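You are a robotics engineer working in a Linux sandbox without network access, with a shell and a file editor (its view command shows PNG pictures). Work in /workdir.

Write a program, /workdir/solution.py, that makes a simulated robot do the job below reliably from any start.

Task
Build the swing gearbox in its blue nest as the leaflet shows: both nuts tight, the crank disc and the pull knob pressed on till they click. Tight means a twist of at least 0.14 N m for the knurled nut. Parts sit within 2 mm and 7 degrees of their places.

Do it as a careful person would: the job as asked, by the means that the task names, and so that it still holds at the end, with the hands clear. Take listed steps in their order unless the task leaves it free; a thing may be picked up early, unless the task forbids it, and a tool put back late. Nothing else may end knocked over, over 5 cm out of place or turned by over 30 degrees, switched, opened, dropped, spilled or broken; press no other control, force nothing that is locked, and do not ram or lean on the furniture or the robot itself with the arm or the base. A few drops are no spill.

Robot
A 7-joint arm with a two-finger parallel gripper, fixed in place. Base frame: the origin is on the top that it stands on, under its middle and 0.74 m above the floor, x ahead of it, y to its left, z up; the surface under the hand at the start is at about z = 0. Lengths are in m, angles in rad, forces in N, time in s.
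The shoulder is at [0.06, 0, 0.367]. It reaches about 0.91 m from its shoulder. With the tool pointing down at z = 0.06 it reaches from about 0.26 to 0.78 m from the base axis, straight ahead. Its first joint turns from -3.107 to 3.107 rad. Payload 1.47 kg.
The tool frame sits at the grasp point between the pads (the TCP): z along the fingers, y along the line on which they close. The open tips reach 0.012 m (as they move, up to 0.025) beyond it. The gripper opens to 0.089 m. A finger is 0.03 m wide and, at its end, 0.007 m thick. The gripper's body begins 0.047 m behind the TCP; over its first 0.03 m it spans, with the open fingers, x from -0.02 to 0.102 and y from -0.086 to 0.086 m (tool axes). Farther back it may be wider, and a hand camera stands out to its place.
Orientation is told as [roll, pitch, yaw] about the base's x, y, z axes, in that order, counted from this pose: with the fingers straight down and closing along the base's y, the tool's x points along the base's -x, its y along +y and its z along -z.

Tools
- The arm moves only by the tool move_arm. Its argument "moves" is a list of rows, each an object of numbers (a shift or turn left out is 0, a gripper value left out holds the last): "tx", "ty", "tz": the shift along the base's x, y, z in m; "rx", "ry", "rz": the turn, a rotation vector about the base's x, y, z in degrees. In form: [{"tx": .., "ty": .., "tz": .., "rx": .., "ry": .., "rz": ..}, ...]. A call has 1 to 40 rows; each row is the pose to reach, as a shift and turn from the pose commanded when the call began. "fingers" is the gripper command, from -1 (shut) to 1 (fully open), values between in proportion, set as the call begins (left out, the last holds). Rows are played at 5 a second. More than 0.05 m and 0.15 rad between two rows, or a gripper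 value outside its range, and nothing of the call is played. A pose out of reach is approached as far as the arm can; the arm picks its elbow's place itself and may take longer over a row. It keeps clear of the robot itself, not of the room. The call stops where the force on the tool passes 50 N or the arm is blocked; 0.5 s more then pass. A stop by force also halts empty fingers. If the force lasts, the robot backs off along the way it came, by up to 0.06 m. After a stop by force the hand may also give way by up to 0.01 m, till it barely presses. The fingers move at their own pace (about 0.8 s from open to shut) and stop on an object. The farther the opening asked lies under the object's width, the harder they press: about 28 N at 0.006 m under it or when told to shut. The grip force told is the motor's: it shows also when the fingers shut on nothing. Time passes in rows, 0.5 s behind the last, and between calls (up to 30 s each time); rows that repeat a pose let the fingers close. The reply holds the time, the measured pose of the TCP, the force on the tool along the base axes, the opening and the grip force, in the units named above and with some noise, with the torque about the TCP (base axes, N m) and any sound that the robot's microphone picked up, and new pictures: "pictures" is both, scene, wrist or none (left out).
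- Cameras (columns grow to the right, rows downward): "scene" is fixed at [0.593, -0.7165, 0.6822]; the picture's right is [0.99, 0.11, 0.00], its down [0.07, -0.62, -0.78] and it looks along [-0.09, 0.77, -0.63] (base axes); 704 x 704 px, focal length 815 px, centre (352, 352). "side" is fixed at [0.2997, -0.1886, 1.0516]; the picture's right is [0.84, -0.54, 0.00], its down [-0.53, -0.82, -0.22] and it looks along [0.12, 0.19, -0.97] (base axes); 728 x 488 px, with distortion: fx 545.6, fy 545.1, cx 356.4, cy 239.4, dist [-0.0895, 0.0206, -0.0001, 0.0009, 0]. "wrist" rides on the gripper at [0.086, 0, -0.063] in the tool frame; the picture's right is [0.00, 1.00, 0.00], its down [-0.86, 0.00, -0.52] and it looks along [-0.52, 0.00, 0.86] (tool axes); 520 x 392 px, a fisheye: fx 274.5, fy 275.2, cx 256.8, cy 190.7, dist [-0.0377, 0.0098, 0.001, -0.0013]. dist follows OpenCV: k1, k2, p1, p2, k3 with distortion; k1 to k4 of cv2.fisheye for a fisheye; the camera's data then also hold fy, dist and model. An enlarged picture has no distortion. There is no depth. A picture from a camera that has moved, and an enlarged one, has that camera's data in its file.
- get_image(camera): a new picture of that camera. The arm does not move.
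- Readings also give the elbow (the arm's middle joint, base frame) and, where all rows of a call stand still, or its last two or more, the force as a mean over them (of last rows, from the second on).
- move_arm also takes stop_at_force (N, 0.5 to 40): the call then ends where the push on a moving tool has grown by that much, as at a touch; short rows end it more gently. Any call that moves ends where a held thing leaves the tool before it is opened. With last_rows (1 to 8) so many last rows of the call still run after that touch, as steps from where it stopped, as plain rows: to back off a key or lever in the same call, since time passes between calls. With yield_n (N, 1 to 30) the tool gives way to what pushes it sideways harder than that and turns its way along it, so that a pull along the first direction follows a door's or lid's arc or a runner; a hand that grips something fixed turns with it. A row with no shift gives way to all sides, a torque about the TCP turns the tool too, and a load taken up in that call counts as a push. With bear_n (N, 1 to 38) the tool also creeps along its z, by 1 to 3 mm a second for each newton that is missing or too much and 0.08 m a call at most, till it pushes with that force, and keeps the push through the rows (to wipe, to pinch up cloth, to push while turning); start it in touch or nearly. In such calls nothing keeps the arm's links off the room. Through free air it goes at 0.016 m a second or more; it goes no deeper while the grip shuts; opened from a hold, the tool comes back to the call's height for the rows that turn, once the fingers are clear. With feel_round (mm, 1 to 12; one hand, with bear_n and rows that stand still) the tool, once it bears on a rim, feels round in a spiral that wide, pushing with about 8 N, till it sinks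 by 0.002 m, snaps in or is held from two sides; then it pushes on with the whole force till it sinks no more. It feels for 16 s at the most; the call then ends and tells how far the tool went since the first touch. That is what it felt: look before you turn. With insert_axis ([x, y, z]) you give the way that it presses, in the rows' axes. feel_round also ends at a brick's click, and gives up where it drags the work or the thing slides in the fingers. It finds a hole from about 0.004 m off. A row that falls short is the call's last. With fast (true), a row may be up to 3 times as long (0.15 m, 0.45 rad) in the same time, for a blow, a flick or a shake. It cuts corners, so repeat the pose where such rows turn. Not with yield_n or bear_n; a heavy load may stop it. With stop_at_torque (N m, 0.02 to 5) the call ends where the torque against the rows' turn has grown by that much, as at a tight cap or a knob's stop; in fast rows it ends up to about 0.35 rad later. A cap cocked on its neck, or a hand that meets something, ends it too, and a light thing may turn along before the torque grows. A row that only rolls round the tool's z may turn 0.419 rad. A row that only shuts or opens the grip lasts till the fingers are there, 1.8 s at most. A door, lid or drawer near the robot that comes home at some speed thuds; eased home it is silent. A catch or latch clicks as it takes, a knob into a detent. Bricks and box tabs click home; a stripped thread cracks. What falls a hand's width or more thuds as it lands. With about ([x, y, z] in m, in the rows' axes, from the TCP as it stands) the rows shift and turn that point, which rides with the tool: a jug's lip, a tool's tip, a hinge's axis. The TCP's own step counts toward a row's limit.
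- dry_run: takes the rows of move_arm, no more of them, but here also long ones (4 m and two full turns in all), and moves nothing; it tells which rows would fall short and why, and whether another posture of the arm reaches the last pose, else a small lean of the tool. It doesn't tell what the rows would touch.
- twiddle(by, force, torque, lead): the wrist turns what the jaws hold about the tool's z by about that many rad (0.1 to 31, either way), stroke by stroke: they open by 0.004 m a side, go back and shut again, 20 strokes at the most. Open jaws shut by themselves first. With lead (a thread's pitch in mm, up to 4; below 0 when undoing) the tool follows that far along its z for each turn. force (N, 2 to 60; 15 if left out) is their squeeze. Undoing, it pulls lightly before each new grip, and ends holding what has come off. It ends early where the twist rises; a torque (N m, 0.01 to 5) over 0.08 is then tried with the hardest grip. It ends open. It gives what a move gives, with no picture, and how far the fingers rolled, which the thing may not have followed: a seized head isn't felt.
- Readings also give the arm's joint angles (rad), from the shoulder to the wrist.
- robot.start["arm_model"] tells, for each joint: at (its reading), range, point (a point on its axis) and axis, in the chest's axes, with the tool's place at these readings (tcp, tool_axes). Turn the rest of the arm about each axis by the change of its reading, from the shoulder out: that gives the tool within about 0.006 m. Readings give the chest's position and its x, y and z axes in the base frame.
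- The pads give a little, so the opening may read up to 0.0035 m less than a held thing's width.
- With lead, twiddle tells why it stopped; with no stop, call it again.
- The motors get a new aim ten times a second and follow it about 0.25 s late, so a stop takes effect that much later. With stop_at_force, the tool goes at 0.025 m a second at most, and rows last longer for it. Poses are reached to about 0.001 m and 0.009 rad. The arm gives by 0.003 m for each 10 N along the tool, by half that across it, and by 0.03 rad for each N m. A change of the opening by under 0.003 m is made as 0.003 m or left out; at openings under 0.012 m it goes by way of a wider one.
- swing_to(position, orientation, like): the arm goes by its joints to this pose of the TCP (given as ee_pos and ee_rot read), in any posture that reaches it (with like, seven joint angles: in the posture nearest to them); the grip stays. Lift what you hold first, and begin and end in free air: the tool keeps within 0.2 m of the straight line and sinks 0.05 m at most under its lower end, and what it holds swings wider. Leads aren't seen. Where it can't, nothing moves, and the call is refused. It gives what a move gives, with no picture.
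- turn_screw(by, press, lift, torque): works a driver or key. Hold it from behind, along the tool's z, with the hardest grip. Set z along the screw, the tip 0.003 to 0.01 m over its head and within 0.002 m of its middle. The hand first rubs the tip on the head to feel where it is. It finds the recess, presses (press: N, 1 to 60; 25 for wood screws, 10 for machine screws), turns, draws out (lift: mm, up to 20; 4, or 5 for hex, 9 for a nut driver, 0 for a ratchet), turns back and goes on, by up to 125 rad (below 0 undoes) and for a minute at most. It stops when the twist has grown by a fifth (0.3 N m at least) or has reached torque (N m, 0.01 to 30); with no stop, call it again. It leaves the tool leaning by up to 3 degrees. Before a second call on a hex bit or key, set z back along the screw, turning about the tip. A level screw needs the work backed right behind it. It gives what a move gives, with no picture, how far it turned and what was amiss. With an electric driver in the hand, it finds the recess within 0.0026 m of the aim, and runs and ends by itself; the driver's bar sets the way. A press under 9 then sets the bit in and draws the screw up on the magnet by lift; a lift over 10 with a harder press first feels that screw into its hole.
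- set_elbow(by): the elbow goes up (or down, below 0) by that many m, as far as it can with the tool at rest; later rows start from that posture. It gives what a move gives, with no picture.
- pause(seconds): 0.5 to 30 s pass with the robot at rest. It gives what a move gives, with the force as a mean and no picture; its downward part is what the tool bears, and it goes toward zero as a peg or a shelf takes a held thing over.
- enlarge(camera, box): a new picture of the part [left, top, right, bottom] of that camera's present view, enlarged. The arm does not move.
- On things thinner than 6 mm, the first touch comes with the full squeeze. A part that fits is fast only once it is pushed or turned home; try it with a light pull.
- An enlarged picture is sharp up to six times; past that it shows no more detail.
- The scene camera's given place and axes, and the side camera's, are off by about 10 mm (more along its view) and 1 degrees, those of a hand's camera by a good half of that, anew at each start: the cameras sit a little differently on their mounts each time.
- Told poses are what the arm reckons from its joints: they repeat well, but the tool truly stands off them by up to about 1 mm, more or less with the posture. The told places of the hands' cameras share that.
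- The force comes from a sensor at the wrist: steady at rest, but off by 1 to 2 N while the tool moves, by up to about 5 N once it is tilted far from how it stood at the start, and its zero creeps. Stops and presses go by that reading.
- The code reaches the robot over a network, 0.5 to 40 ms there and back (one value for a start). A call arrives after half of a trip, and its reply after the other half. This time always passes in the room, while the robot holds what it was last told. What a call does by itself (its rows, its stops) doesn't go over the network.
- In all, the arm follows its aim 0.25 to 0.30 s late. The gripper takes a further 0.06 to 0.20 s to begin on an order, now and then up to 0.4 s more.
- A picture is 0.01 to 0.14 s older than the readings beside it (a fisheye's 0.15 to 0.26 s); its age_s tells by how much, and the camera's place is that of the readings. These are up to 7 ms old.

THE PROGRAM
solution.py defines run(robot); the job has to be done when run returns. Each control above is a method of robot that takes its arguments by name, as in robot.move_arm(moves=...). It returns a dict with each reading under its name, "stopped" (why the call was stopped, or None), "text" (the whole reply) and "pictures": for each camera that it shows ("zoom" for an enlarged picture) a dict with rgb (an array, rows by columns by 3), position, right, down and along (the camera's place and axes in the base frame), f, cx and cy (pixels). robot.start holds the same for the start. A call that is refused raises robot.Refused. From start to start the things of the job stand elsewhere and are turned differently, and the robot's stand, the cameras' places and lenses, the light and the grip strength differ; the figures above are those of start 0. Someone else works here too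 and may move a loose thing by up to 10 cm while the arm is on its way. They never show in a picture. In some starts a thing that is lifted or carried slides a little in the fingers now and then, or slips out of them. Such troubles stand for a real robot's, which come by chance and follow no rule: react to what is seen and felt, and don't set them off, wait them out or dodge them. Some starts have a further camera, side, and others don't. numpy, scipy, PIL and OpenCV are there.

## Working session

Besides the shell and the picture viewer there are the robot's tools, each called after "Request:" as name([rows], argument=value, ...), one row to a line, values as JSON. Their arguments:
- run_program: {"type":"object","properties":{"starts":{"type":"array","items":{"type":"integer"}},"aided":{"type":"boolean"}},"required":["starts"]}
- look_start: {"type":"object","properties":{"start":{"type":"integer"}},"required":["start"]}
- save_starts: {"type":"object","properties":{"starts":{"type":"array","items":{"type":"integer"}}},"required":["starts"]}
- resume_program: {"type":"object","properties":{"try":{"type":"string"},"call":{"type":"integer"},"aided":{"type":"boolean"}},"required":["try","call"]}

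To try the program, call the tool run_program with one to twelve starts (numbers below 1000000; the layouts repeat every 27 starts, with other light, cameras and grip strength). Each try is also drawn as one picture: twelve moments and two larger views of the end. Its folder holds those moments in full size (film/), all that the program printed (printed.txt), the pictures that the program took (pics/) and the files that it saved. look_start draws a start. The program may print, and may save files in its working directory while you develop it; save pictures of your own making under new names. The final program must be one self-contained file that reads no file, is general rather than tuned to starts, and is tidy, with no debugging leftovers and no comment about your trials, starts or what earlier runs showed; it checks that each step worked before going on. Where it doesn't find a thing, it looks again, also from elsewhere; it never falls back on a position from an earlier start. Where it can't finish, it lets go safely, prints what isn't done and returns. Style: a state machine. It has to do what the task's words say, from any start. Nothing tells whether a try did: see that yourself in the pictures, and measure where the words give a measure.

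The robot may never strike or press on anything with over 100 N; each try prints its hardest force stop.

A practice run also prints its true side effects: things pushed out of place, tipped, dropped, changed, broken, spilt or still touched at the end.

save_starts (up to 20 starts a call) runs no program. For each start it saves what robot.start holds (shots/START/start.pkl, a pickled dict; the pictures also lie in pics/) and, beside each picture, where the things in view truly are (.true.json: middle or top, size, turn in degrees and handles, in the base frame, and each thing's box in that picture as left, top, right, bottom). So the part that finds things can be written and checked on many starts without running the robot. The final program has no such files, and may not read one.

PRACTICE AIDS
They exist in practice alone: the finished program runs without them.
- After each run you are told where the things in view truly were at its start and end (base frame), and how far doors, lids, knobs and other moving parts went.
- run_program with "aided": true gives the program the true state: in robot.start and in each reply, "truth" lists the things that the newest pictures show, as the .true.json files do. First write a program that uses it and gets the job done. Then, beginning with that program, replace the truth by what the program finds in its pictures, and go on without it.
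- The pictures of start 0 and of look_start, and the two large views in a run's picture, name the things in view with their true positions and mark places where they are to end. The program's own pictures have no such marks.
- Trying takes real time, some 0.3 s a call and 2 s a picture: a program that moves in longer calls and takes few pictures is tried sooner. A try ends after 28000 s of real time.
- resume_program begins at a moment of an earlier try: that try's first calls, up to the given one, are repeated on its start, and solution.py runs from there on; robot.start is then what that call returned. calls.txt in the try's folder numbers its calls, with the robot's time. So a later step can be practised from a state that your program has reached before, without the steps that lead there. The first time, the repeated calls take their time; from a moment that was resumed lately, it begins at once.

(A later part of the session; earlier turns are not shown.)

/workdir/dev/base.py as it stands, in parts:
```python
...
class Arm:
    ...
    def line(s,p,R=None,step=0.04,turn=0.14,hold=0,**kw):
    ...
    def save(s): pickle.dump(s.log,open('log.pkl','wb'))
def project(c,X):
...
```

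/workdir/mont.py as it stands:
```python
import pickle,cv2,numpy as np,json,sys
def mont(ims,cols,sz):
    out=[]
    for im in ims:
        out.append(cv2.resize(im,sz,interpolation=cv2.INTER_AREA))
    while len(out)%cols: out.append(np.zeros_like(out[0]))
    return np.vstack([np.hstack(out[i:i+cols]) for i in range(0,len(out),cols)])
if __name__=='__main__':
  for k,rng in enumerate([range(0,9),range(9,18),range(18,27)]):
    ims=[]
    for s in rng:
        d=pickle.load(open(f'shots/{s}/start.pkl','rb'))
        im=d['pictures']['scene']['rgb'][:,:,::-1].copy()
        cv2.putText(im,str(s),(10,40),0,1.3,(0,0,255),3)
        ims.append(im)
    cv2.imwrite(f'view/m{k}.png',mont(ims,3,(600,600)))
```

Request:
run_program(starts=[3], aided=true)

```text
start 3: the program ran to its end; ended at 99 s after 123 calls; force stops 0; side effects: none; picture: runs/007_start3/film.png
truly, at the start (base frame, m): crank gear middle [0.356, 0.399, 0.017], turned -80.0 degrees; idler gear middle [0.27, 0.407, 0.01], turned 132.0 degrees; worm gear middle [0.183, 0.457, 0.018], turned -171.0 degrees; steel worm middle [0.105, 0.392, 0.006], turned -159.0 degrees; gearbox cover middle [0.607, 0.417, 0.014], turned -23.0 degrees; knurled nut middle [0.509, 0.285, 0.006], turned -176.0 degrees; knurled nut middle [0.301, 0.22, 0.006], turned -22.0 degrees; crank disc middle [0.513, 0.208, 0.009], turned 137.0 degrees; pull knob middle [0.468, 0.274, 0.01], turned -165.0 degrees; gearbox plate middle [0.336, 0.302, 0.028], turned 0.0 degrees; gearbox leaflet middle [0.351, 0.589, 0.133], turned 0.0 degrees
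truly, at the end (base frame, m): crank gear middle [0.448, 0.393, 0.017], turned -93.0 degrees; idler gear middle [0.27, 0.407, 0.01], turned 132.0 degrees; worm gear middle [0.183, 0.457, 0.018], turned -171.0 degrees; steel worm middle [0.105, 0.392, 0.006], turned -159.0 degrees; gearbox cover middle [0.607, 0.417, 0.014], turned -23.0 degrees; knurled nut middle [0.509, 0.285, 0.006], turned -176.0 degrees; knurled nut middle [0.301, 0.22, 0.006], turned -22.0 degrees; crank disc middle [0.513, 0.208, 0.009], turned 137.0 degrees; pull knob middle [0.468, 0.274, 0.01], turned -165.0 degrees; gearbox plate middle [0.336, 0.302, 0.028], turned 0.0 degrees
T [-0.04, 0.03, 0.0] o 0.0889 0.1 q [-0.625, 0.77, 1.389, 2.435, -1.077, 0.894, 0.0] None {"joints allow a turn about the tool's z of": [3.665, -3.142]}
100 {} t 85.9 p [0.3354, 0.2828, 0.0795] rot [0.004, -0.002, -1.583] err [-0.4 -0.3 -0.4] F [0.0, -0.2, -0.2] T [0.02, -0.01, 0.0] o 0.0889 0.1 q [-0.456, 0.826, 1.15, 2.407, -1.243, 0.791, 0.093] None {'mean force': [0.19, 0.1, -0.63], "joints allow a turn about the tool's z of": [4.538, -3.142]}
106 {} t 86.9 p [0.3358, 0.2831, 0.1301] rot [0.004, 0.0, -1.583] err [ 0.  -0.   0.2] F [0.1, 0.2, -0.1] T [-0.05, 0.01, 0.0] o 0.0889 0.0 q [-0.599, 0.759, 1.351, 2.435, -1.089, 0.864, 0.005] None {"joints allow a turn about the tool's z of": [3.665, -3.142]}
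107 {} t 89.6 p [0.3021, 0.3083, 0.1292] rot [0.002, -0.299, -0.185] err [-0.   0.  -0.7] F [0.2, 0.0, 0.2] T [0.01, 0.03, 0.0] o 0.0889 0.0 q [-0.424, 0.752, 1.41, 2.506, -1.415, 1.016, -0.932] None {"joints allow a turn about the tool's z of": [4.189, -2.094]}
108 {} t 91.0 p [0.3018, 0.3083, 0.0878] rot [0.002, -0.299, -0.185] err [-0.3  0.  -0.4] F [0.5, 0.0, -0.1] T [0.01, 0.06, 0.0] o 0.0889 0.0 q [-0.295, 0.806, 1.236, 2.482, -1.548, 0.981, -0.845] None {'mean force': [0.26, -0.09, -0.17], "joints allow a turn about the tool's z of": [3.84, -2.094]}
114 {} t 93.2 p [0.5005, 0.0994, 0.15] rot [0.003, -0.297, -0.185] err [ 0.5 -0.6  0. ] F [0.2, -0.1, -0.5] T [0.02, -0.01, 0.0] o 0.0889 0.0 q [-1.124, 0.735, 1.349, 2.416, -1.433, 0.78, -1.695] None {"joints allow a turn about the tool's z of": [4.887, -1.222]}
115 {'fingers': 1.0} t 94.7 p [0.5003, 0.0995, 0.1498] rot [0.002, -0.299, -0.185] err [ 0.3 -0.5 -0.2] F [0.2, 0.1, 0.0] T [-0.01, 0.02, -0.01] o 0.0889 0.0 q [-1.122, 0.733, 1.349, 2.416, -1.436, 0.78, -1.691] None {'mean force': [0.3, -0.03, -0.01], "joints allow a turn about the tool's z of": [4.887, -1.222]}
118 {'fingers': -0.3258426966292135} t 96.9 p [0.5003, 0.0996, 0.1498] rot [0.002, -0.299, -0.185] err [ 0.3 -0.4 -0.2] F [0.3, 0.0, 0.0] T [0.01, 0.04, -0.01] o 0.0302 0.2 q [-1.122, 0.733, 1.349, 2.416, -1.436, 0.78, -1.691] None {'mean force': [0.3, -0.03, -0.01], "joints allow a turn about the tool's z of": [4.887, -1.222]}
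121 {'fingers': -1.0} t 99.1 p [0.5003, 0.0996, 0.1498] rot [0.002, -0.299, -0.185] err [ 0.3 -0.4 -0.2] F [0.2, 0.1, 0.2] T [-0.01, 0.04, -0.01] o 0.0 20.1 q [-1.122, 0.733, 1.349, 2.416, -1.436, 0.78, -1.691] None {'mean force': [0.36, -0.01, 0.01], "joints allow a turn about the tool's z of": [4.887, -1.222]}
```

```bash
cd /workdir; cat > dev/lg.py <<'E'
import pickle,cv2,numpy as np,sys
sys.path.insert(0,'/workdir')
from mont import mont
def load(run):
    import glob
    return pickle.load(open(glob.glob(f'/workdir/runs/{run}_*')[0]+'/log.pkl','rb'))
def zooms(L,tag=None):
    return [(i,t,r['pictures']['zoom'],r['pose']) for i,(n,t,r) in enumerate(L) if n=='zoom' and (tag is None or t==tag)]
def bgr(c): return c['rgb'][:,:,::-1].copy()
E
python3 - <<'E'
from dev.lg import *
L=load('007'); Z=zooms(L)
print([(i,t) for i,t,_,_ in Z])
cv2.imwrite('view/a.png',mont([bgr(z[2]) for z in Z[:16]],4,(500,500)))
cv2.imwrite('view/b.png',mont([bgr(z[2]) for z in Z[16:28]],4,(500,500)))
cv2.imwrite('view/c.png',mont([bgr(z[2]) for z in Z[36:]],3,(520,520)))
E
```

```text
[(5, 'crank'), (9, 'crank'), (14, 'idler'), (18, 'idler'), (23, 'wormgear'), (27, 'wormgear'), (32, 'worm'), (36, 'worm'), (41, 'nut'), (45, 'nut'), (50, 'knob'), (54, 'knob'), (59, 'disc'), (63, 'disc'), (68, 'cover'), (72, 'cover'), (78, 'plate'), (79, 'platepart'), (80, 'platepart'), (81, 'platepart'), (86, 'plate'), (87, 'platepart'), (88, 'platepart'), (89, 'platepart'), (94, 'plate'), (95, 'platepart'), (96, 'platepart'), (97, 'platepart'), (102, 'plate'), (103, 'platepart'), (104, 'platepart'), (105, 'platepart'), (110, 'plate'), (111, 'platepart'), (112, 'platepart'), (113, 'platepart'), (116, 'fingers'), (117, 'fingers'), (119, 'fingers'), (120, 'fingers'), (122, 'fingers'), (123, 'fingers')]
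```

View /workdir/view/a.png

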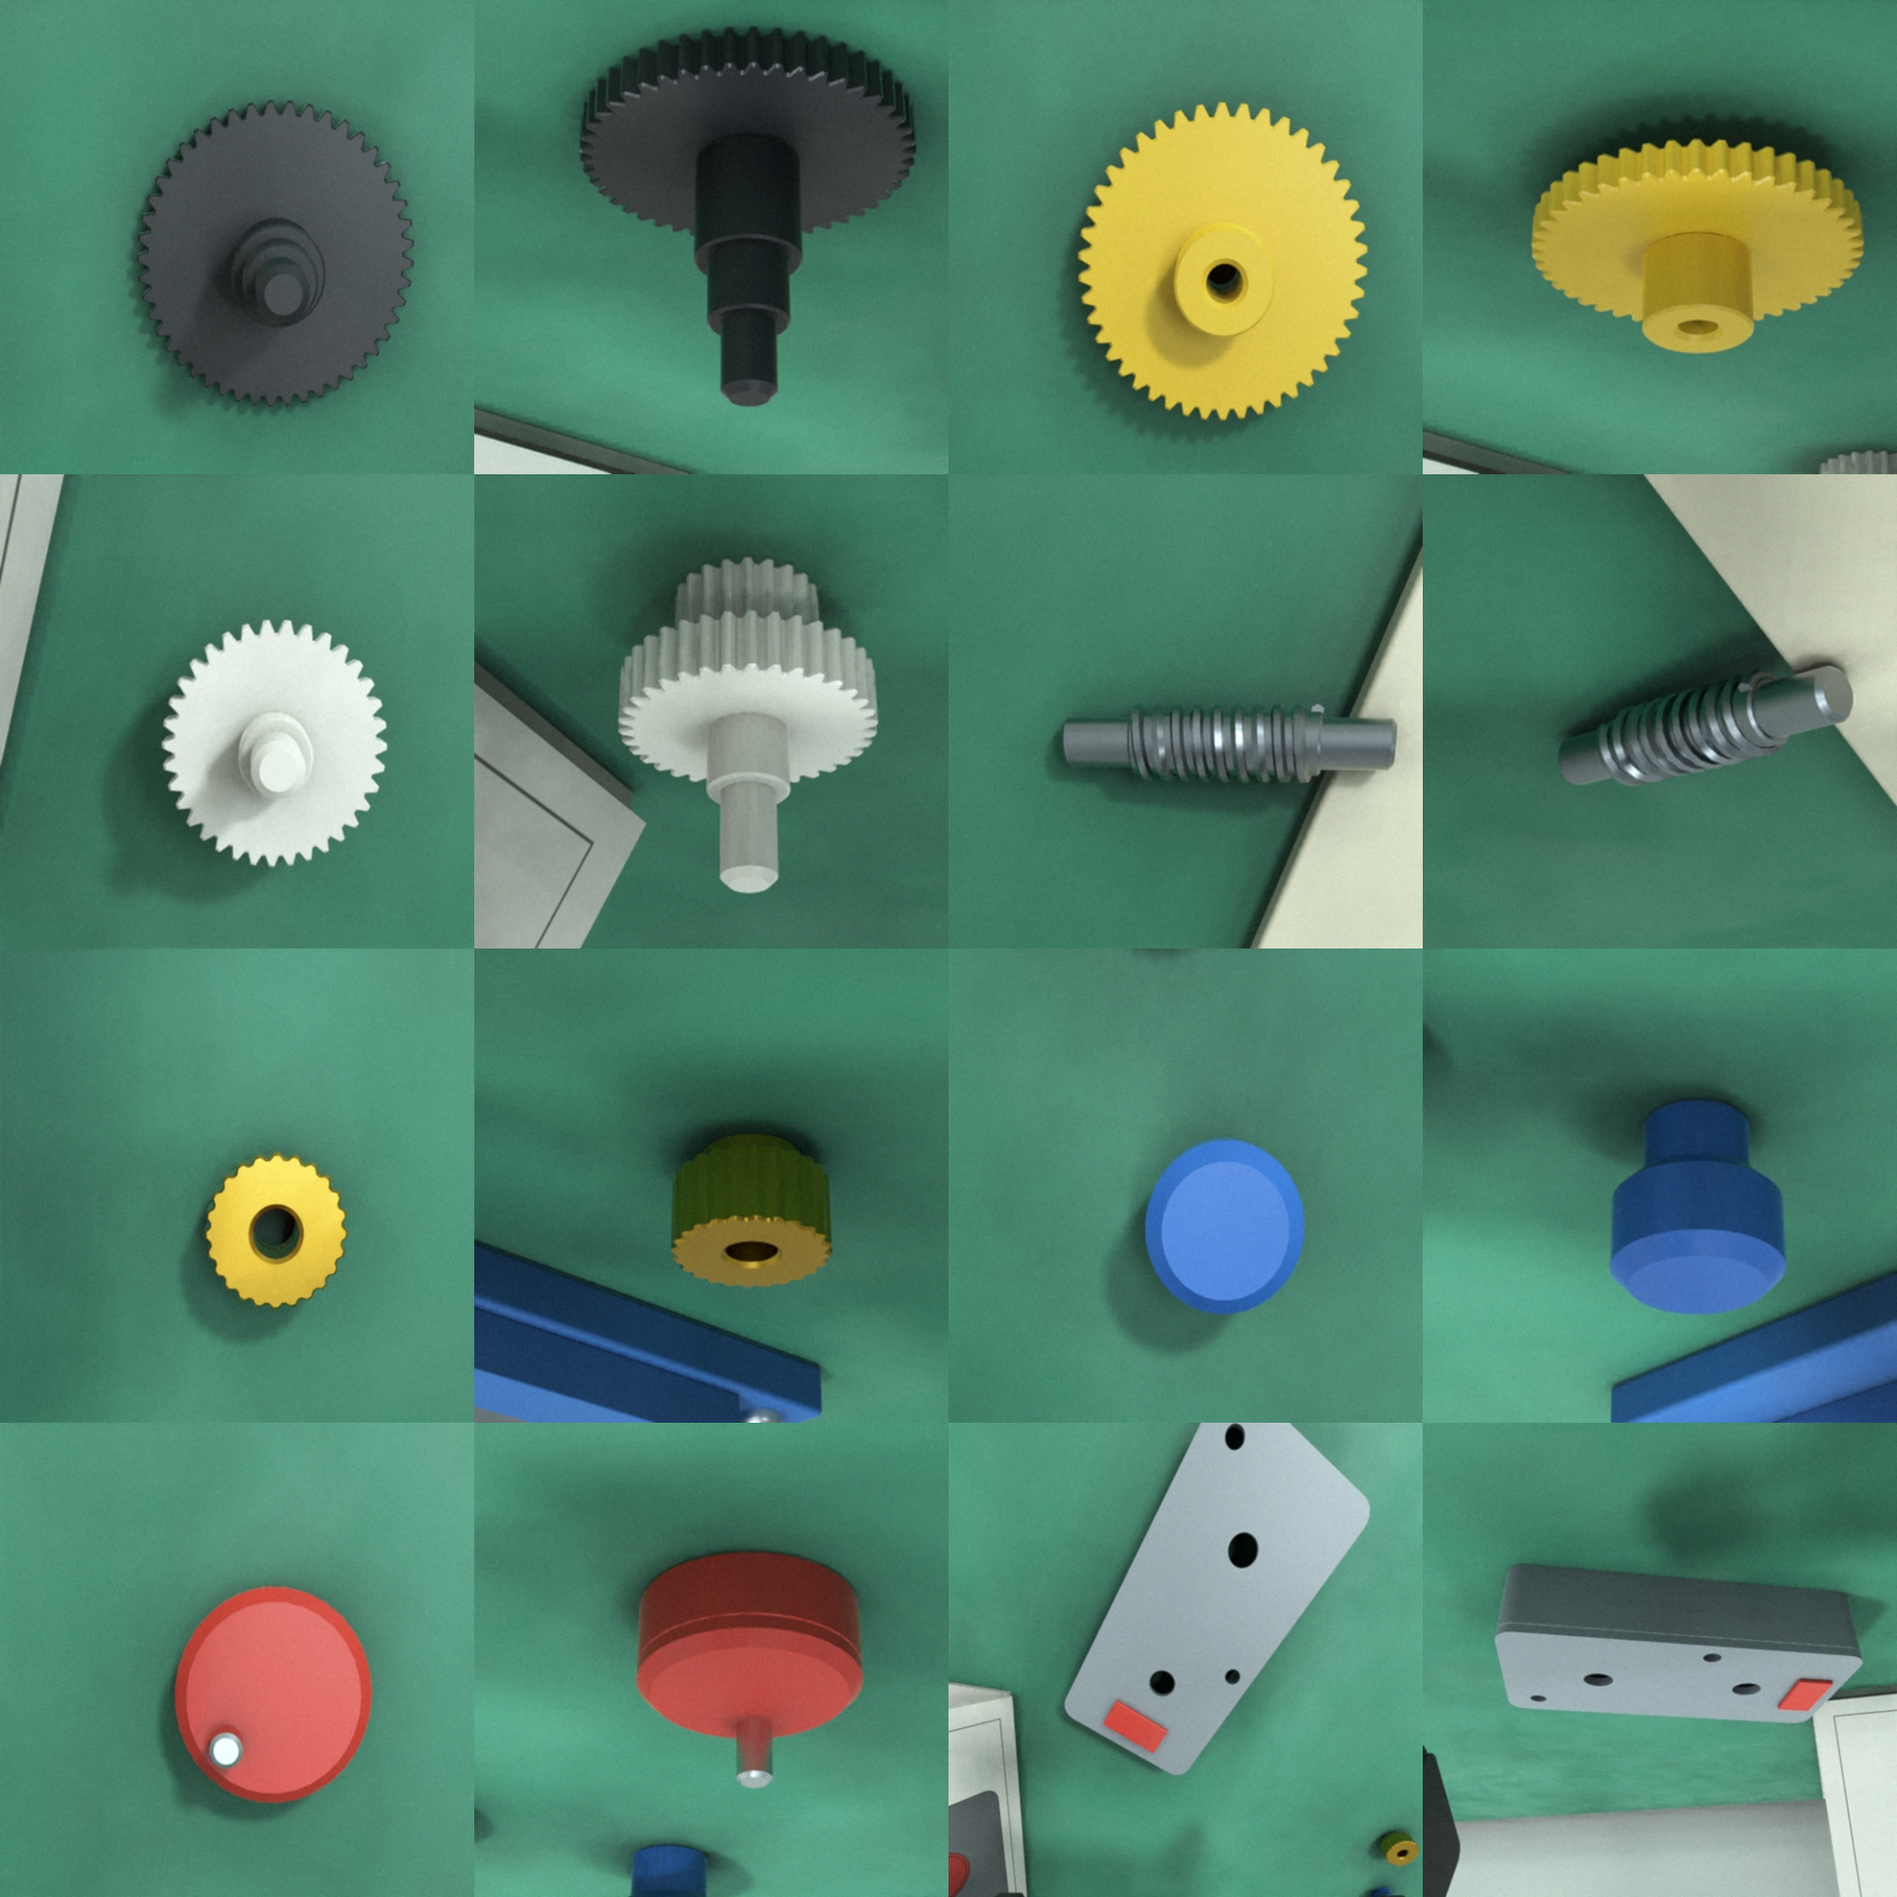

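View /workdir/view/b.png

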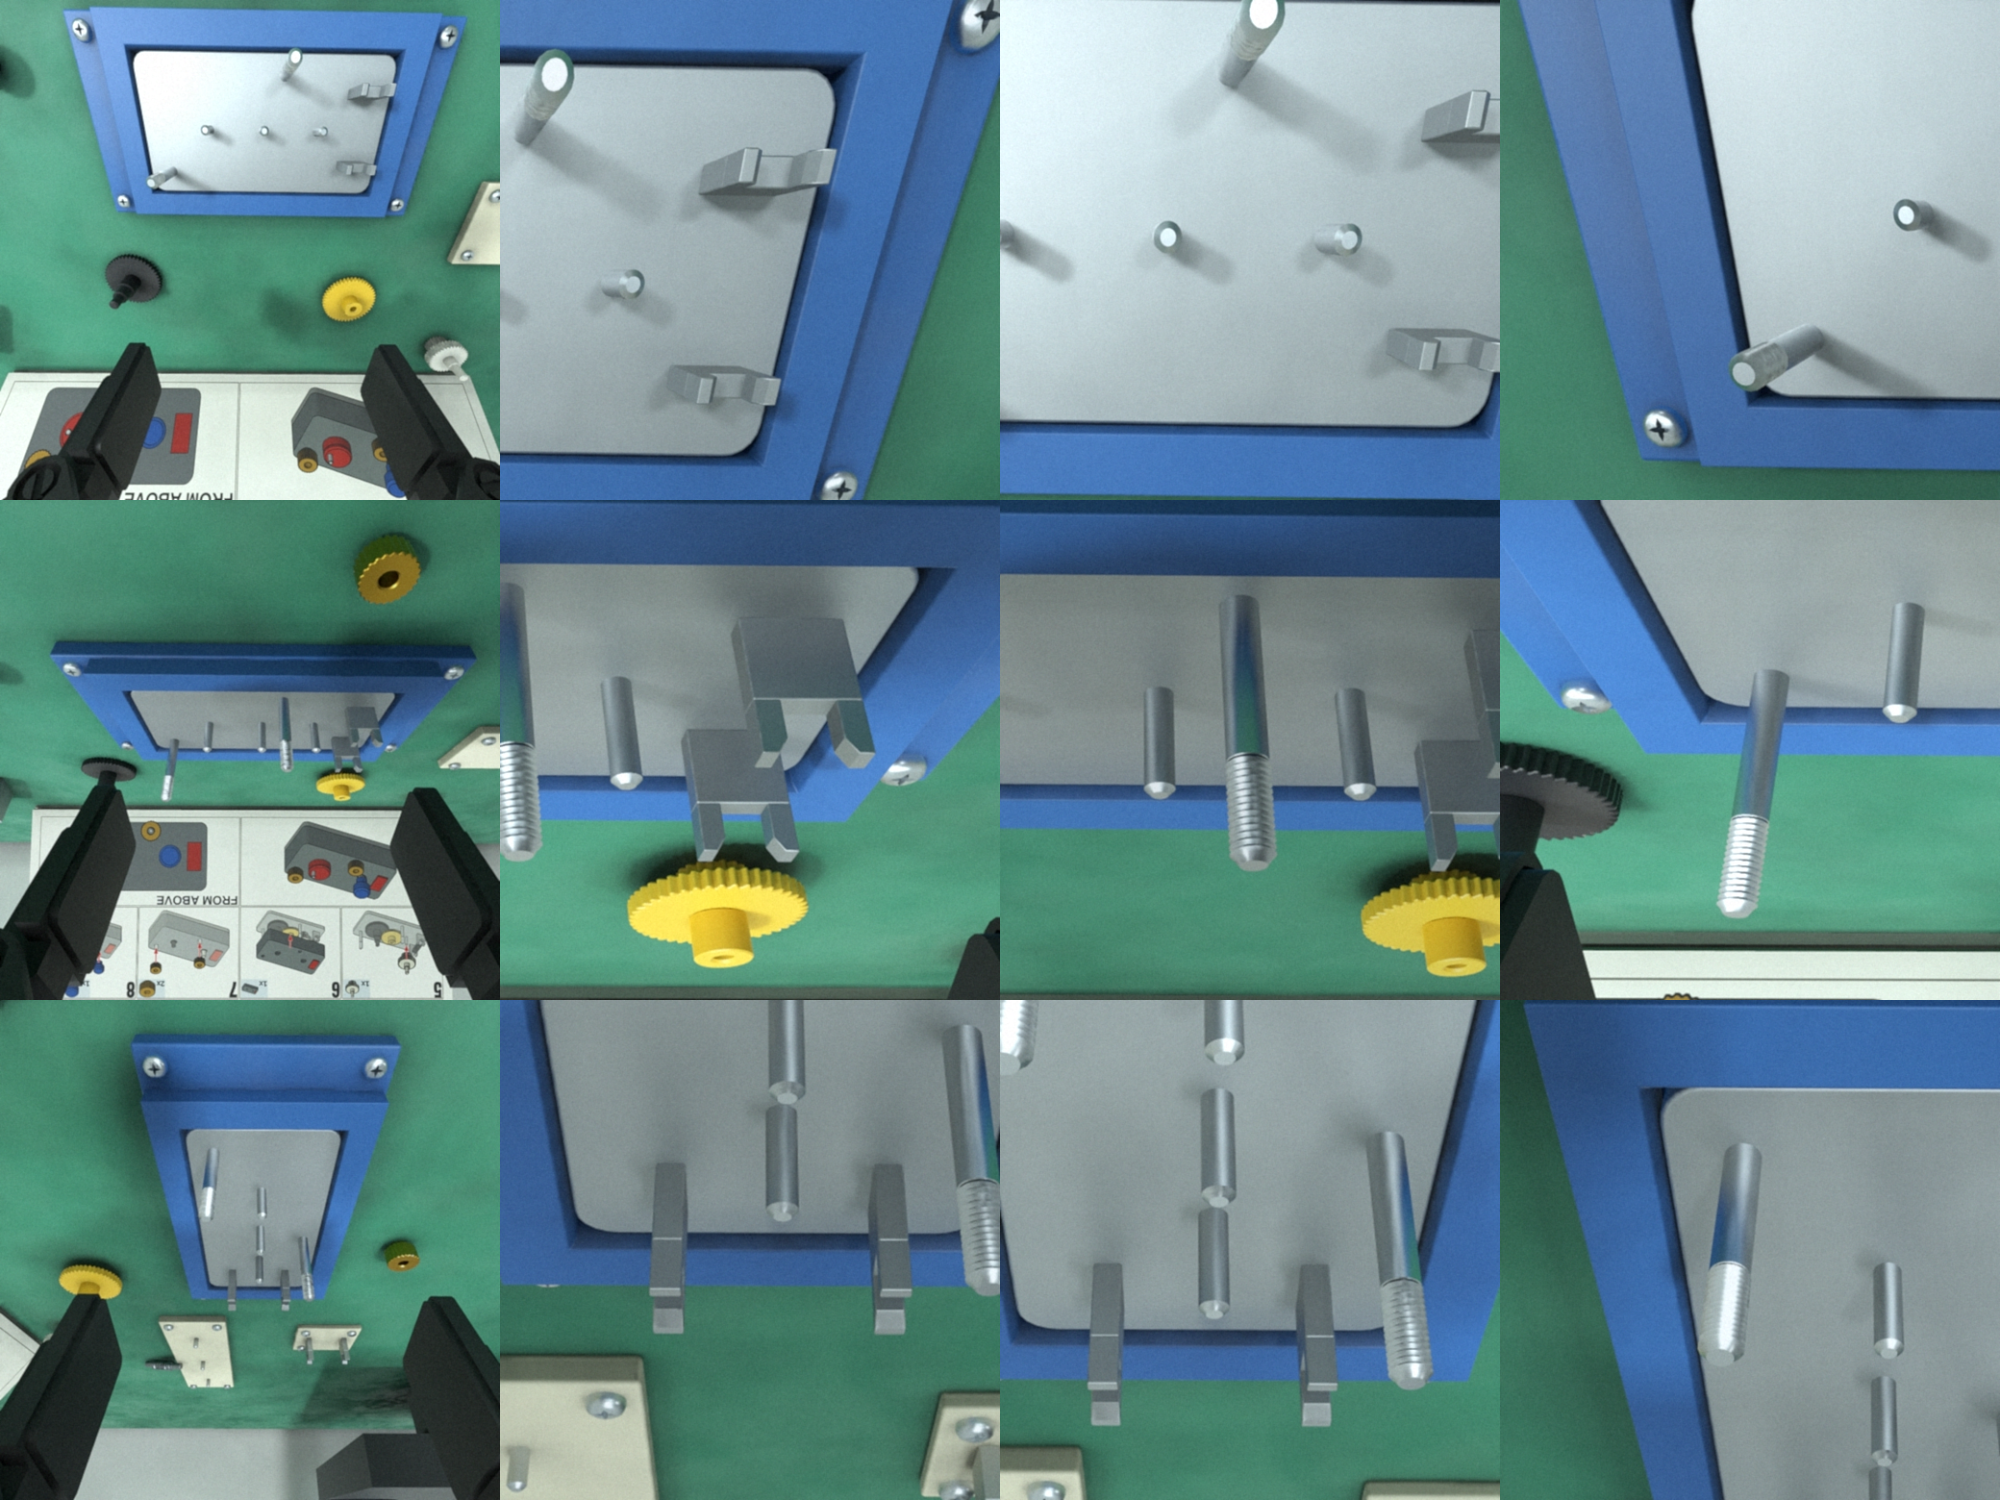

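View /workdir/view/c.png

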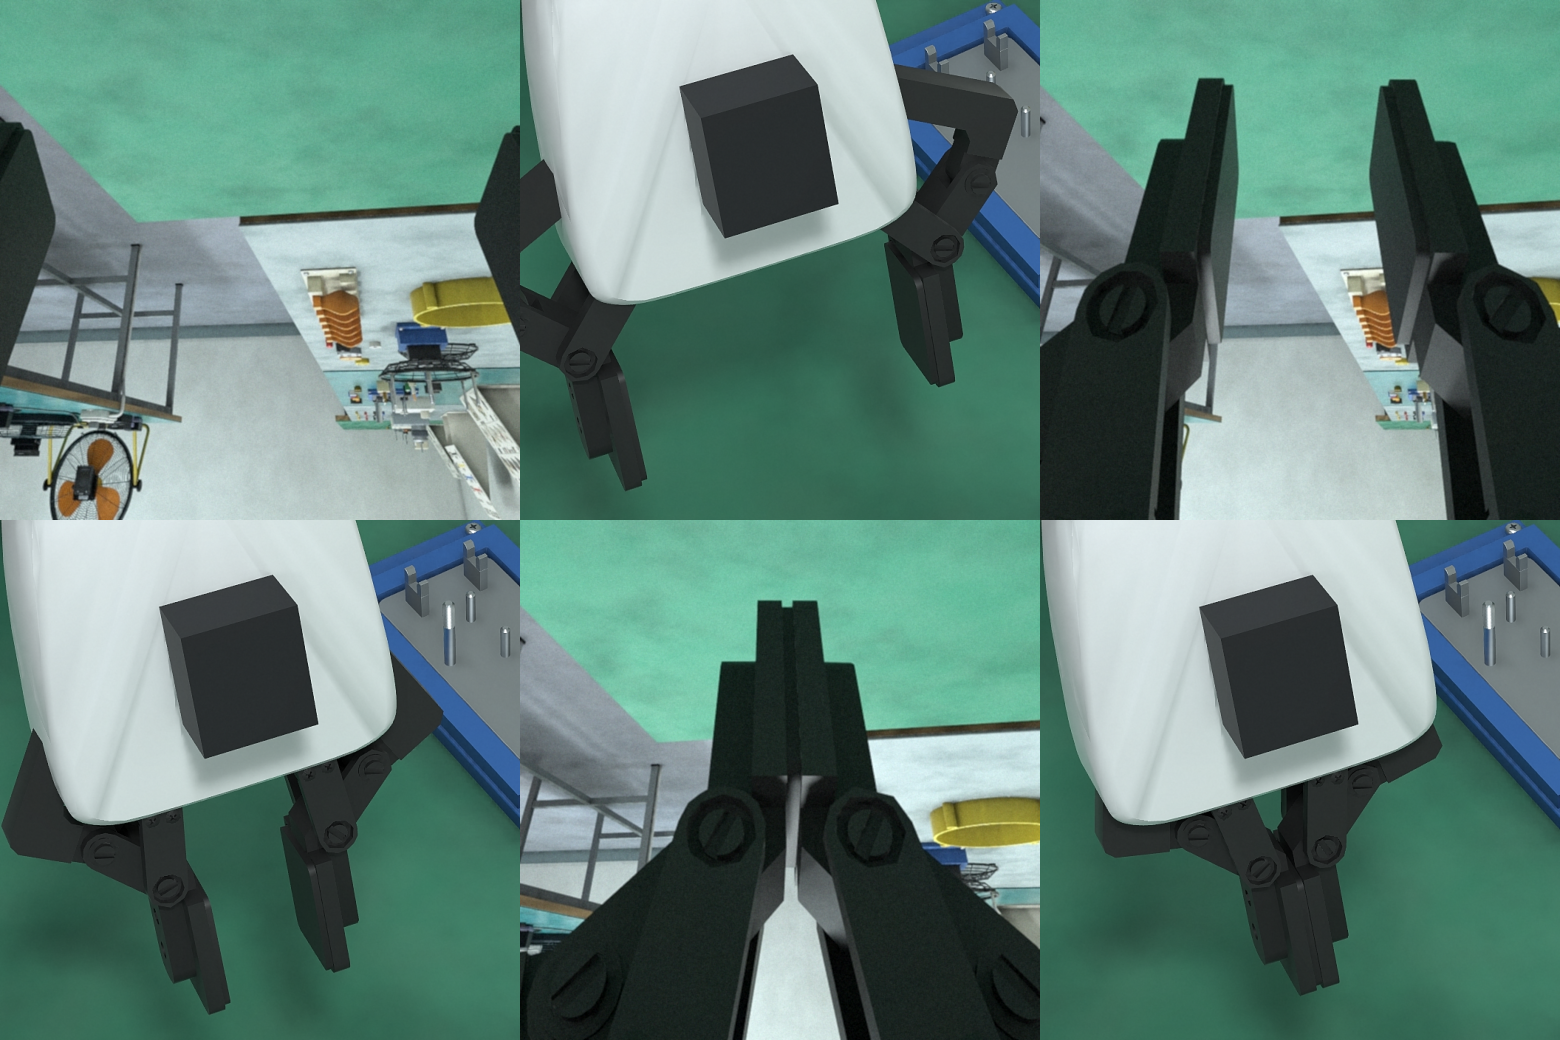

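```bash
cd /workdir; python3 - <<'E'
from dev.lg import *
from dev.base import *
L=load('007'); Z=zooms(L)
np.set_printoptions(precision=5,suppress=True)
for i,t,c,(p,R,q) in Z[:3]+Z[16:21]+Z[36:38]:
    C=np.array([c['right'],c['down'],c['along']])
    print(i,t,R.T@(c['position']-p),(C@R)[2],c['f'],c['cx'],c['cy'],c['rgb'].shape)
E
```

```text
5 crank [ 0.08641  0.00115 -0.06356] [-0.51703 -0.00083  0.85595] 940.0 269.2 742.9 (520, 520, 3)
9 crank [ 0.08692  0.00075 -0.06355] [-0.518    0.00153  0.85545] 1555.3 266.6 133.6 (520, 520, 3)
14 idler [ 0.08681  0.00074 -0.0635 ] [-0.51709 -0.00125  0.8559 ] 952.6 268.6 741.7 (520, 520, 3)
78 plate [ 0.0868  0.0007 -0.0636] [-0.5183   0.00038  0.8552 ] 260.9 264.0 290.3 (520, 520, 3)
79 platepart [ 0.0868  0.0007 -0.0636] [-0.5183   0.00038  0.8552 ] 730.2 -64.6 724.8 (520, 520, 3)
80 platepart [ 0.0868  0.0007 -0.0636] [-0.5183   0.00038  0.8552 ] 798.6 141.5 718.7 (520, 520, 3)
81 platepart [ 0.0868  0.0007 -0.0636] [-0.5183   0.00038  0.8552 ] 783.9 575.4 689.8 (520, 520, 3)
86 plate [ 0.08676  0.00091 -0.06354] [-0.51823  0.00106  0.85525] 333.3 264.1 212.3 (520, 520, 3)
116 fingers [ 0.0867   0.00125 -0.06377] [-0.51634  0.00101  0.8565 ] 527.6 250.3 -11.3 (520, 520, 3)
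117 fingers [-0.62106 -0.12087 -0.39052] [0.86677 0.29151 0.40469] 3246.1 661.8 -17.2 (704, 704, 3)
```

```bash
cd /workdir; cat > dev/ba0.py <<'E'
from dev.lg import *
from dev.base import *
from scipy.optimize import least_squares
np.set_printoptions(precision=2,suppress=True,linewidth=160)
L=load('007'); Z={i:c for i,t,c,_ in zooms(L)}
s=520/500
# (zoom index, offset in montage) and hand-read points
O={78:(0,0),79:(500,0),80:(1000,0),81:(1500,0),86:(0,500),87:(500,500),88:(1000,500),89:(1500,500),94:(0,1000),95:(500,1000),96:(1000,1000),97:(1500,1000)}
obs=[(78,'s+-',80,28),(78,'s--',449,36),(78,'s++',123,201),(78,'s-+',397,204),(78,'i+-',126,44),(78,'i--',402,51),(78,'i++',151,194),(78,'i-+',372,197),
(78,'p3',207,130),(78,'p2',265,131),(78,'p1',323,131),(78,'st1',295,57),(78,'st2',152,183),(78,'w+-',91,9),(78,'w--',437,15),(78,'w++',134,215),(78,'w-+',388,217),(78,'f+-',64,11),(78,'f--',465,17),
(79,'st1',554,71),(79,'p1',632,284),(79,'i--',865,52),(79,'i-+',759,462),(79,'s-+',840,488),
(80,'p2',1168,237),(80,'p1',1350,240),(80,'st1',1264,11),(81,'p3',1905,215),(81,'st2',1745,374),(81,'s++',1661,428),(81,'w++',1702,466),(81,'i++',1748,405),
(86,'s+-',71,669),(86,'s--',454,673),(86,'i+-',123,690),(86,'i--',401,693),(86,'st1',287,767),(86,'st2',166,797),(86,'p3',208,750),(86,'p2',262,751),(86,'p1',317,752),(86,'w+-',82,672),(86,'w--',443,676),(86,'f+-',51,654),(86,'f--',476,658),
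(87,'p1',627,785),(87,'st1',521,857),(88,'p2',1160,795),(88,'st1',1253,864),(88,'p1',1361,796),(89,'p3',1900,718),(89,'st2',1738,913),(89,'w++',1648,752),
(94,'s++',155,1068),(94,'s+-',376,1069),(94,'w++',142,1101),(94,'w+-',387,1101),(94,'i++',181,1129),(94,'i+-',348,1130),(94,'st2',207,1216),(94,'st1',309,1297),(94,'p3',261,1216),(94,'f++',132,1043),(94,'f+-',399,1045),
(95,'p2',787,1098),(95,'p1',782,1215),(96,'p3',1225,1058),(96,'p2',1219,1201),(96,'p1',1214,1311),(96,'st1',1411,1381),(97,'st2',1721,1358),(97,'p3',1889,1352),(97,'w++',1524,1004),(97,'i++',1641,1088),
(79,'c1',756,149),(79,'c2',835,150),(87,'c1',759,766),(87,'c2',874,757),]
obs=obs[:-4]
names=sorted(set(o[1] for o in obs))
def cam(c,d):
    C=np.array([c['right'],c['down'],c['along']]).T
    C2=C@Rot.from_rotvec(d[3:]).as_matrix()
    o=dict(c); o['position']=c['position']+C@d[:3]; o['right'],o['down'],o['along']=C2.T
    return o
def res(x):
    r=[]
    for i,n,u,v in obs:
        X=x[6+3*names.index(n):][:3]
        r.append(project(cam(Z[i],x[:6]),X)[0]-(np.array([u,v])-O[i])*s)
    P=x[6:].reshape(-1,3)
    return np.r_[np.ravel(r),(P[names.index('st1'),2]-0.047)*1e4,(P[names.index('st2'),2]-0.047)*1e4]
x=np.r_[np.zeros(6),np.tile([0.336,0.302,0.02],len(names))]
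o=least_squares(res,x,loss='soft_l1',f_scale=2,x_scale=1e-3)
print(o.x[:3]*1e3,np.degrees(o.x[3:6]),np.sqrt(np.mean(o.fun**2)))
for n,p in zip(names,o.x[6:].reshape(-1,3)): print(n,(p-[0.336,0.302,0])*1e3)
np.save('dev/delta007.npy',o.x[:6])
E
python3 -m dev.ba0
```

```text
[-5.13 -2.33  2.83] [-0.11  0.28 -0.28] 1.1065046114453967
f++ [ 69.29  54.   -28.63]
f+- [ 84.78 -42.8    6.64]
f-- [-86.19 -42.47   6.98]
i++ [58.79 29.64 16.15]
i+- [ 58.09 -30.63  15.34]
i-+ [-52.17  26.38  31.26]
i-- [-59.67 -30.17  16.24]
p1 [-26.56  -0.02  29.07]
p2 [-0.59 -0.13 29.18]
p3 [25.4  -0.21 29.05]
s++ [78.55 35.46 10.18]
s+- [ 78.38 -36.78   9.6 ]
s-+ [-61.67  27.99  41.39]
s-- [-80.08 -35.86   9.6 ]
st1 [ -9.62 -21.61  47.01]
st2 [46.35 18.64 46.99]
w++ [69.78 40.97 15.81]
w+- [ 69.81 -41.32  14.64]
w-+ [-59.64  34.18  40.28]
w-- [-70.46 -40.77  14.88]
```

```bash
cd /workdir; cat >> dev/lg.py <<'E'
from scipy.spatial.transform import Rotation as Rot
def cam(c,d):
    C=np.array([c['right'],c['down'],c['along']]).T
    C2=C@Rot.from_rotvec(d[3:]).as_matrix()
    o=dict(c); o['position']=c['position']+C@d[:3]; o['right'],o['down'],o['along']=C2.T
    return o
def rect(c,O,U,V,ur,vr,k=14,grid=5):
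    from dev.base import project
    u=np.arange(ur[0]*k,ur[1]*k)/k; v=np.arange(vr[1]*k,vr[0]*k,-1)/k
    uu,vv=np.meshgrid(u,v)
    X=np.array(O)+1e-3*(uu[...,None]*np.array(U)+vv[...,None]*np.array(V))
    m=project(c,X.reshape(-1,3)).reshape(uu.shape+(2,)).astype(np.float32)
    im=cv2.remap(bgr(c),m[...,0],m[...,1],cv2.INTER_CUBIC)
    im=(255*(im/255.)**0.7).astype(np.uint8)
    o=im.copy()
    for a in range(int(np.ceil(ur[0])),int(ur[1])+1):
        x=int((a-ur[0])*k)
        if a%grid==0: cv2.line(o,(x,0),(x,im.shape[0]),(255,0,255),1); cv2.putText(im,str(a),(x+2,12),0,0.45,(255,255,255),1); cv2.putText(o,str(a),(x+2,12),0,0.45,(255,255,255),1)
    for a in range(int(np.ceil(vr[0])),int(vr[1])+1):
        y=int((vr[1]-a)*k)
        if a%grid==0: cv2.line(o,(0,y),(im.shape[1],y),(255,0,255),1); cv2.putText(im,str(a),(2,y-2),0,0.45,(255,255,255),1); cv2.putText(o,str(a),(2,y-2),0,0.45,(255,255,255),1)
    return cv2.addWeighted(im,0.55,o,0.45,0)
E
python3 - <<'E'
from dev.lg import *
L=load('007'); Z={i:c for i,t,c,_ in zooms(L)}
d=np.load('dev/delta007.npy')
P={9:[0.356, 0.399],18:[0.27, 0.407],27:[0.183, 0.457],45:[0.301, 0.22],54:[0.468, 0.274],63:[0.513, 0.208]}
ims=[]
for i,p in P.items():
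    c=cam(Z[i],d); O=np.r_[p,0]
    w=O-c['position']; w[2]=0; w/=np.linalg.norm(w); U=np.cross(w,[0,0,1])
    ims.append(rect(c,O,U,[0,0,1],(-21,21),(-8,39)))
cv2.imwrite('view/a.png',np.vstack([np.hstack(ims[:3]),np.hstack(ims[3:])]))
E
```

```text
(no output)
```

View /workdir/view/a.png

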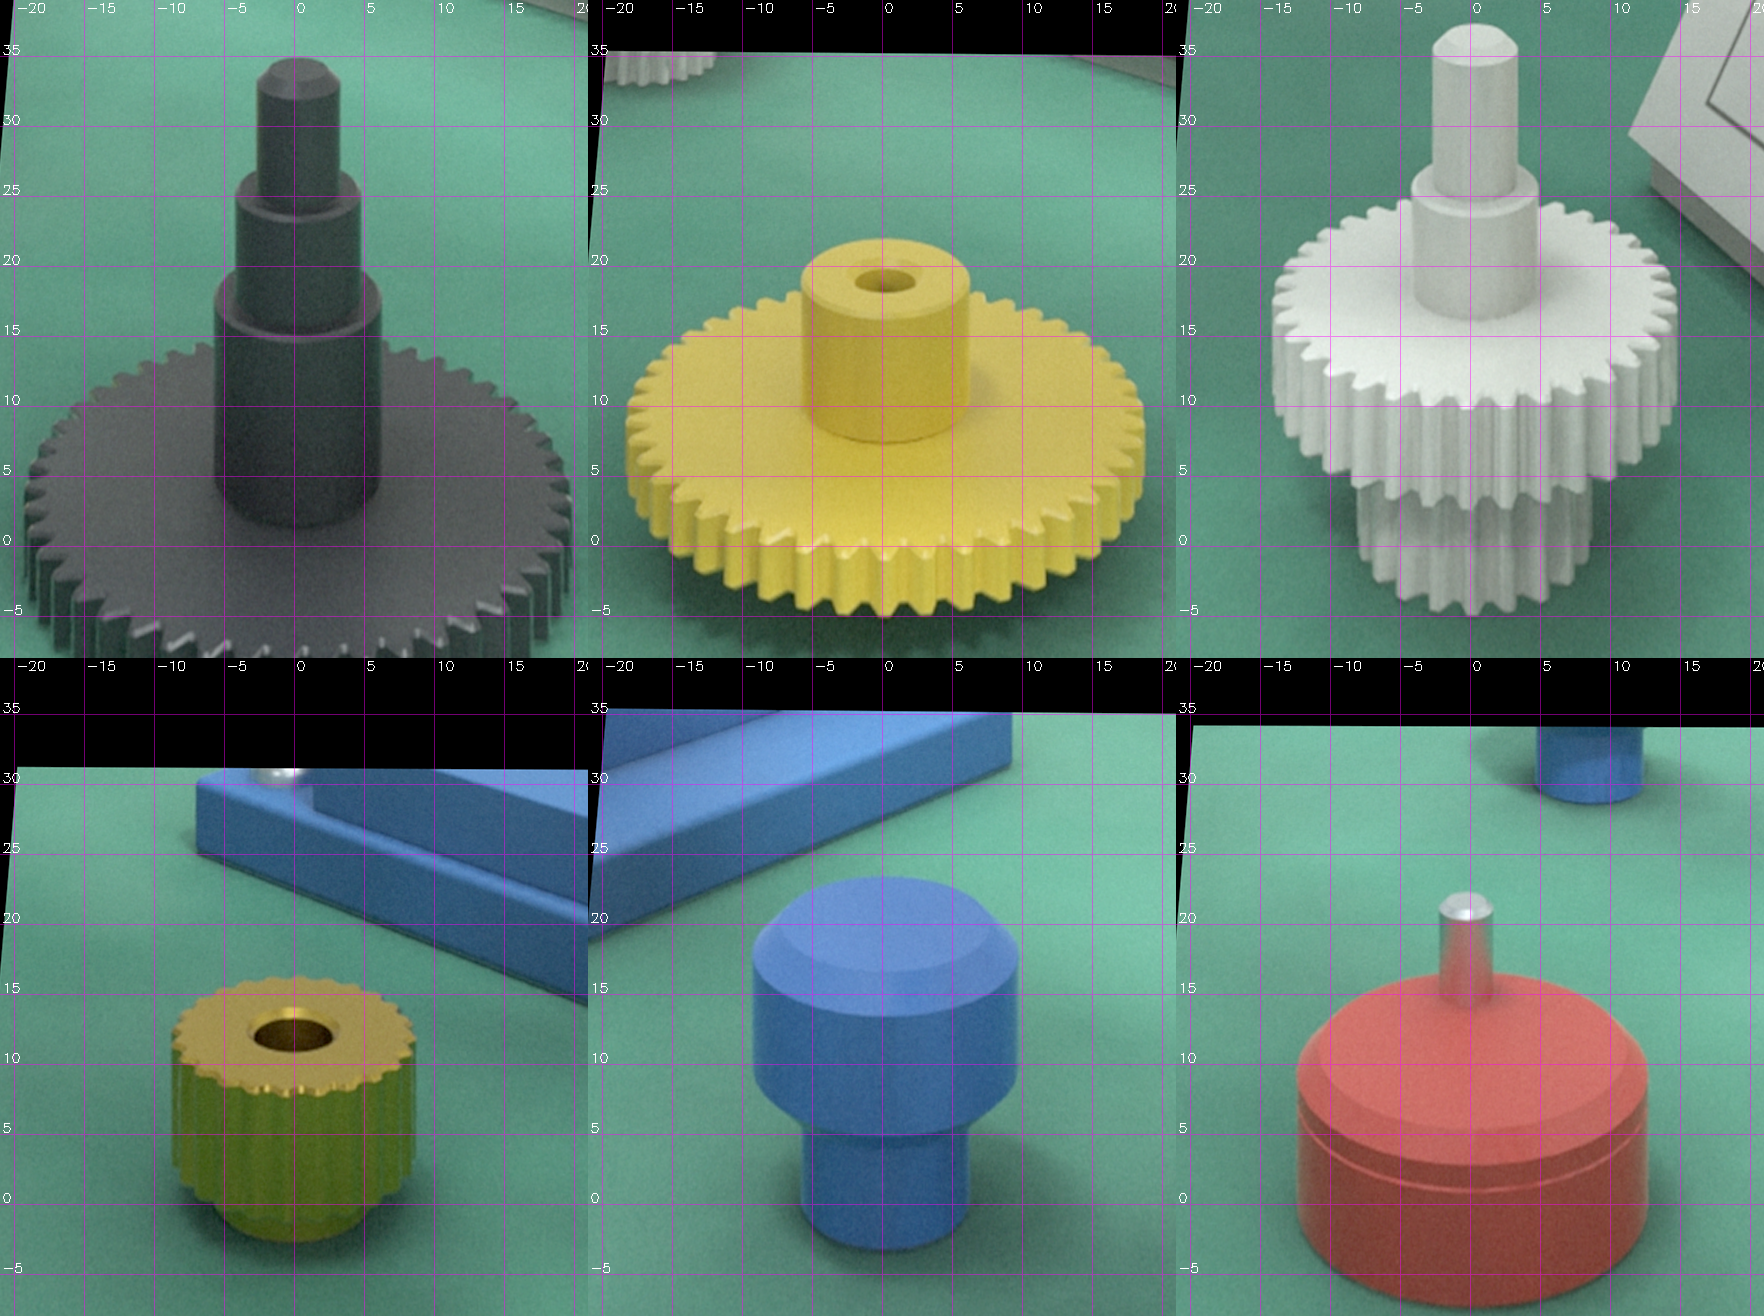

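```bash
cd /workdir; python3 - <<'E'
from dev.lg import *
L=load('007'); ZZ=zooms(L); Z={i:c for i,t,c,_ in ZZ}
d=np.load('dev/delta007.npy')
c0=np.array([0.3354,0.3018,0])
ims=[]
ims.append(rect(cam(Z[87],d),c0+[0,-0.017,0],[1,0,0],[0,0,1],(-63,-21),(5,52)))
ims.append(rect(cam(Z[88],d),c0+[0,-0.0213,0],[1,0,0],[0,0,1],(-30,12),(5,52)))
ims.append(rect(cam(Z[79],d),c0+[0,0,0.033],[1,0,0],[0,1,0],(-63,-21),(-24,23)))
ims.append(rect(cam(Z[32],d),[0.105,0.392,0.006],[np.cos(1.93),np.sin(1.93),0],[-np.sin(1.93),np.cos(1.93),0],(-23,23),(-12,12)))
a=np.radians(-23)
ims.append(rect(cam(Z[68],d),[0.607,0.417,0.026],[np.cos(a),np.sin(a),0],[-np.sin(a),np.cos(a),0],(-62,62),(-33,33),k=8))
top=np.hstack(ims[:3]); bot=np.zeros((ims[4].shape[0],top.shape[1],3),np.uint8)
bot[:ims[3].shape[0],:ims[3].shape[1]]=ims[3]; bot[:,700:700+ims[4].shape[1]]=ims[4]
cv2.imwrite('view/a.png',np.vstack([top,bot]))
ims=[]
for i,t,c,(p,R,q) in ZZ:
    if i in(119,122):
        ims.append(rect(cam(c,d),p+R@[0.016,0,0],R[:,1],R[:,2],(-36,36),(-25,30),k=12))
cv2.imwrite('view/b.png',np.hstack(ims))
E
```

```text
(no output)
```

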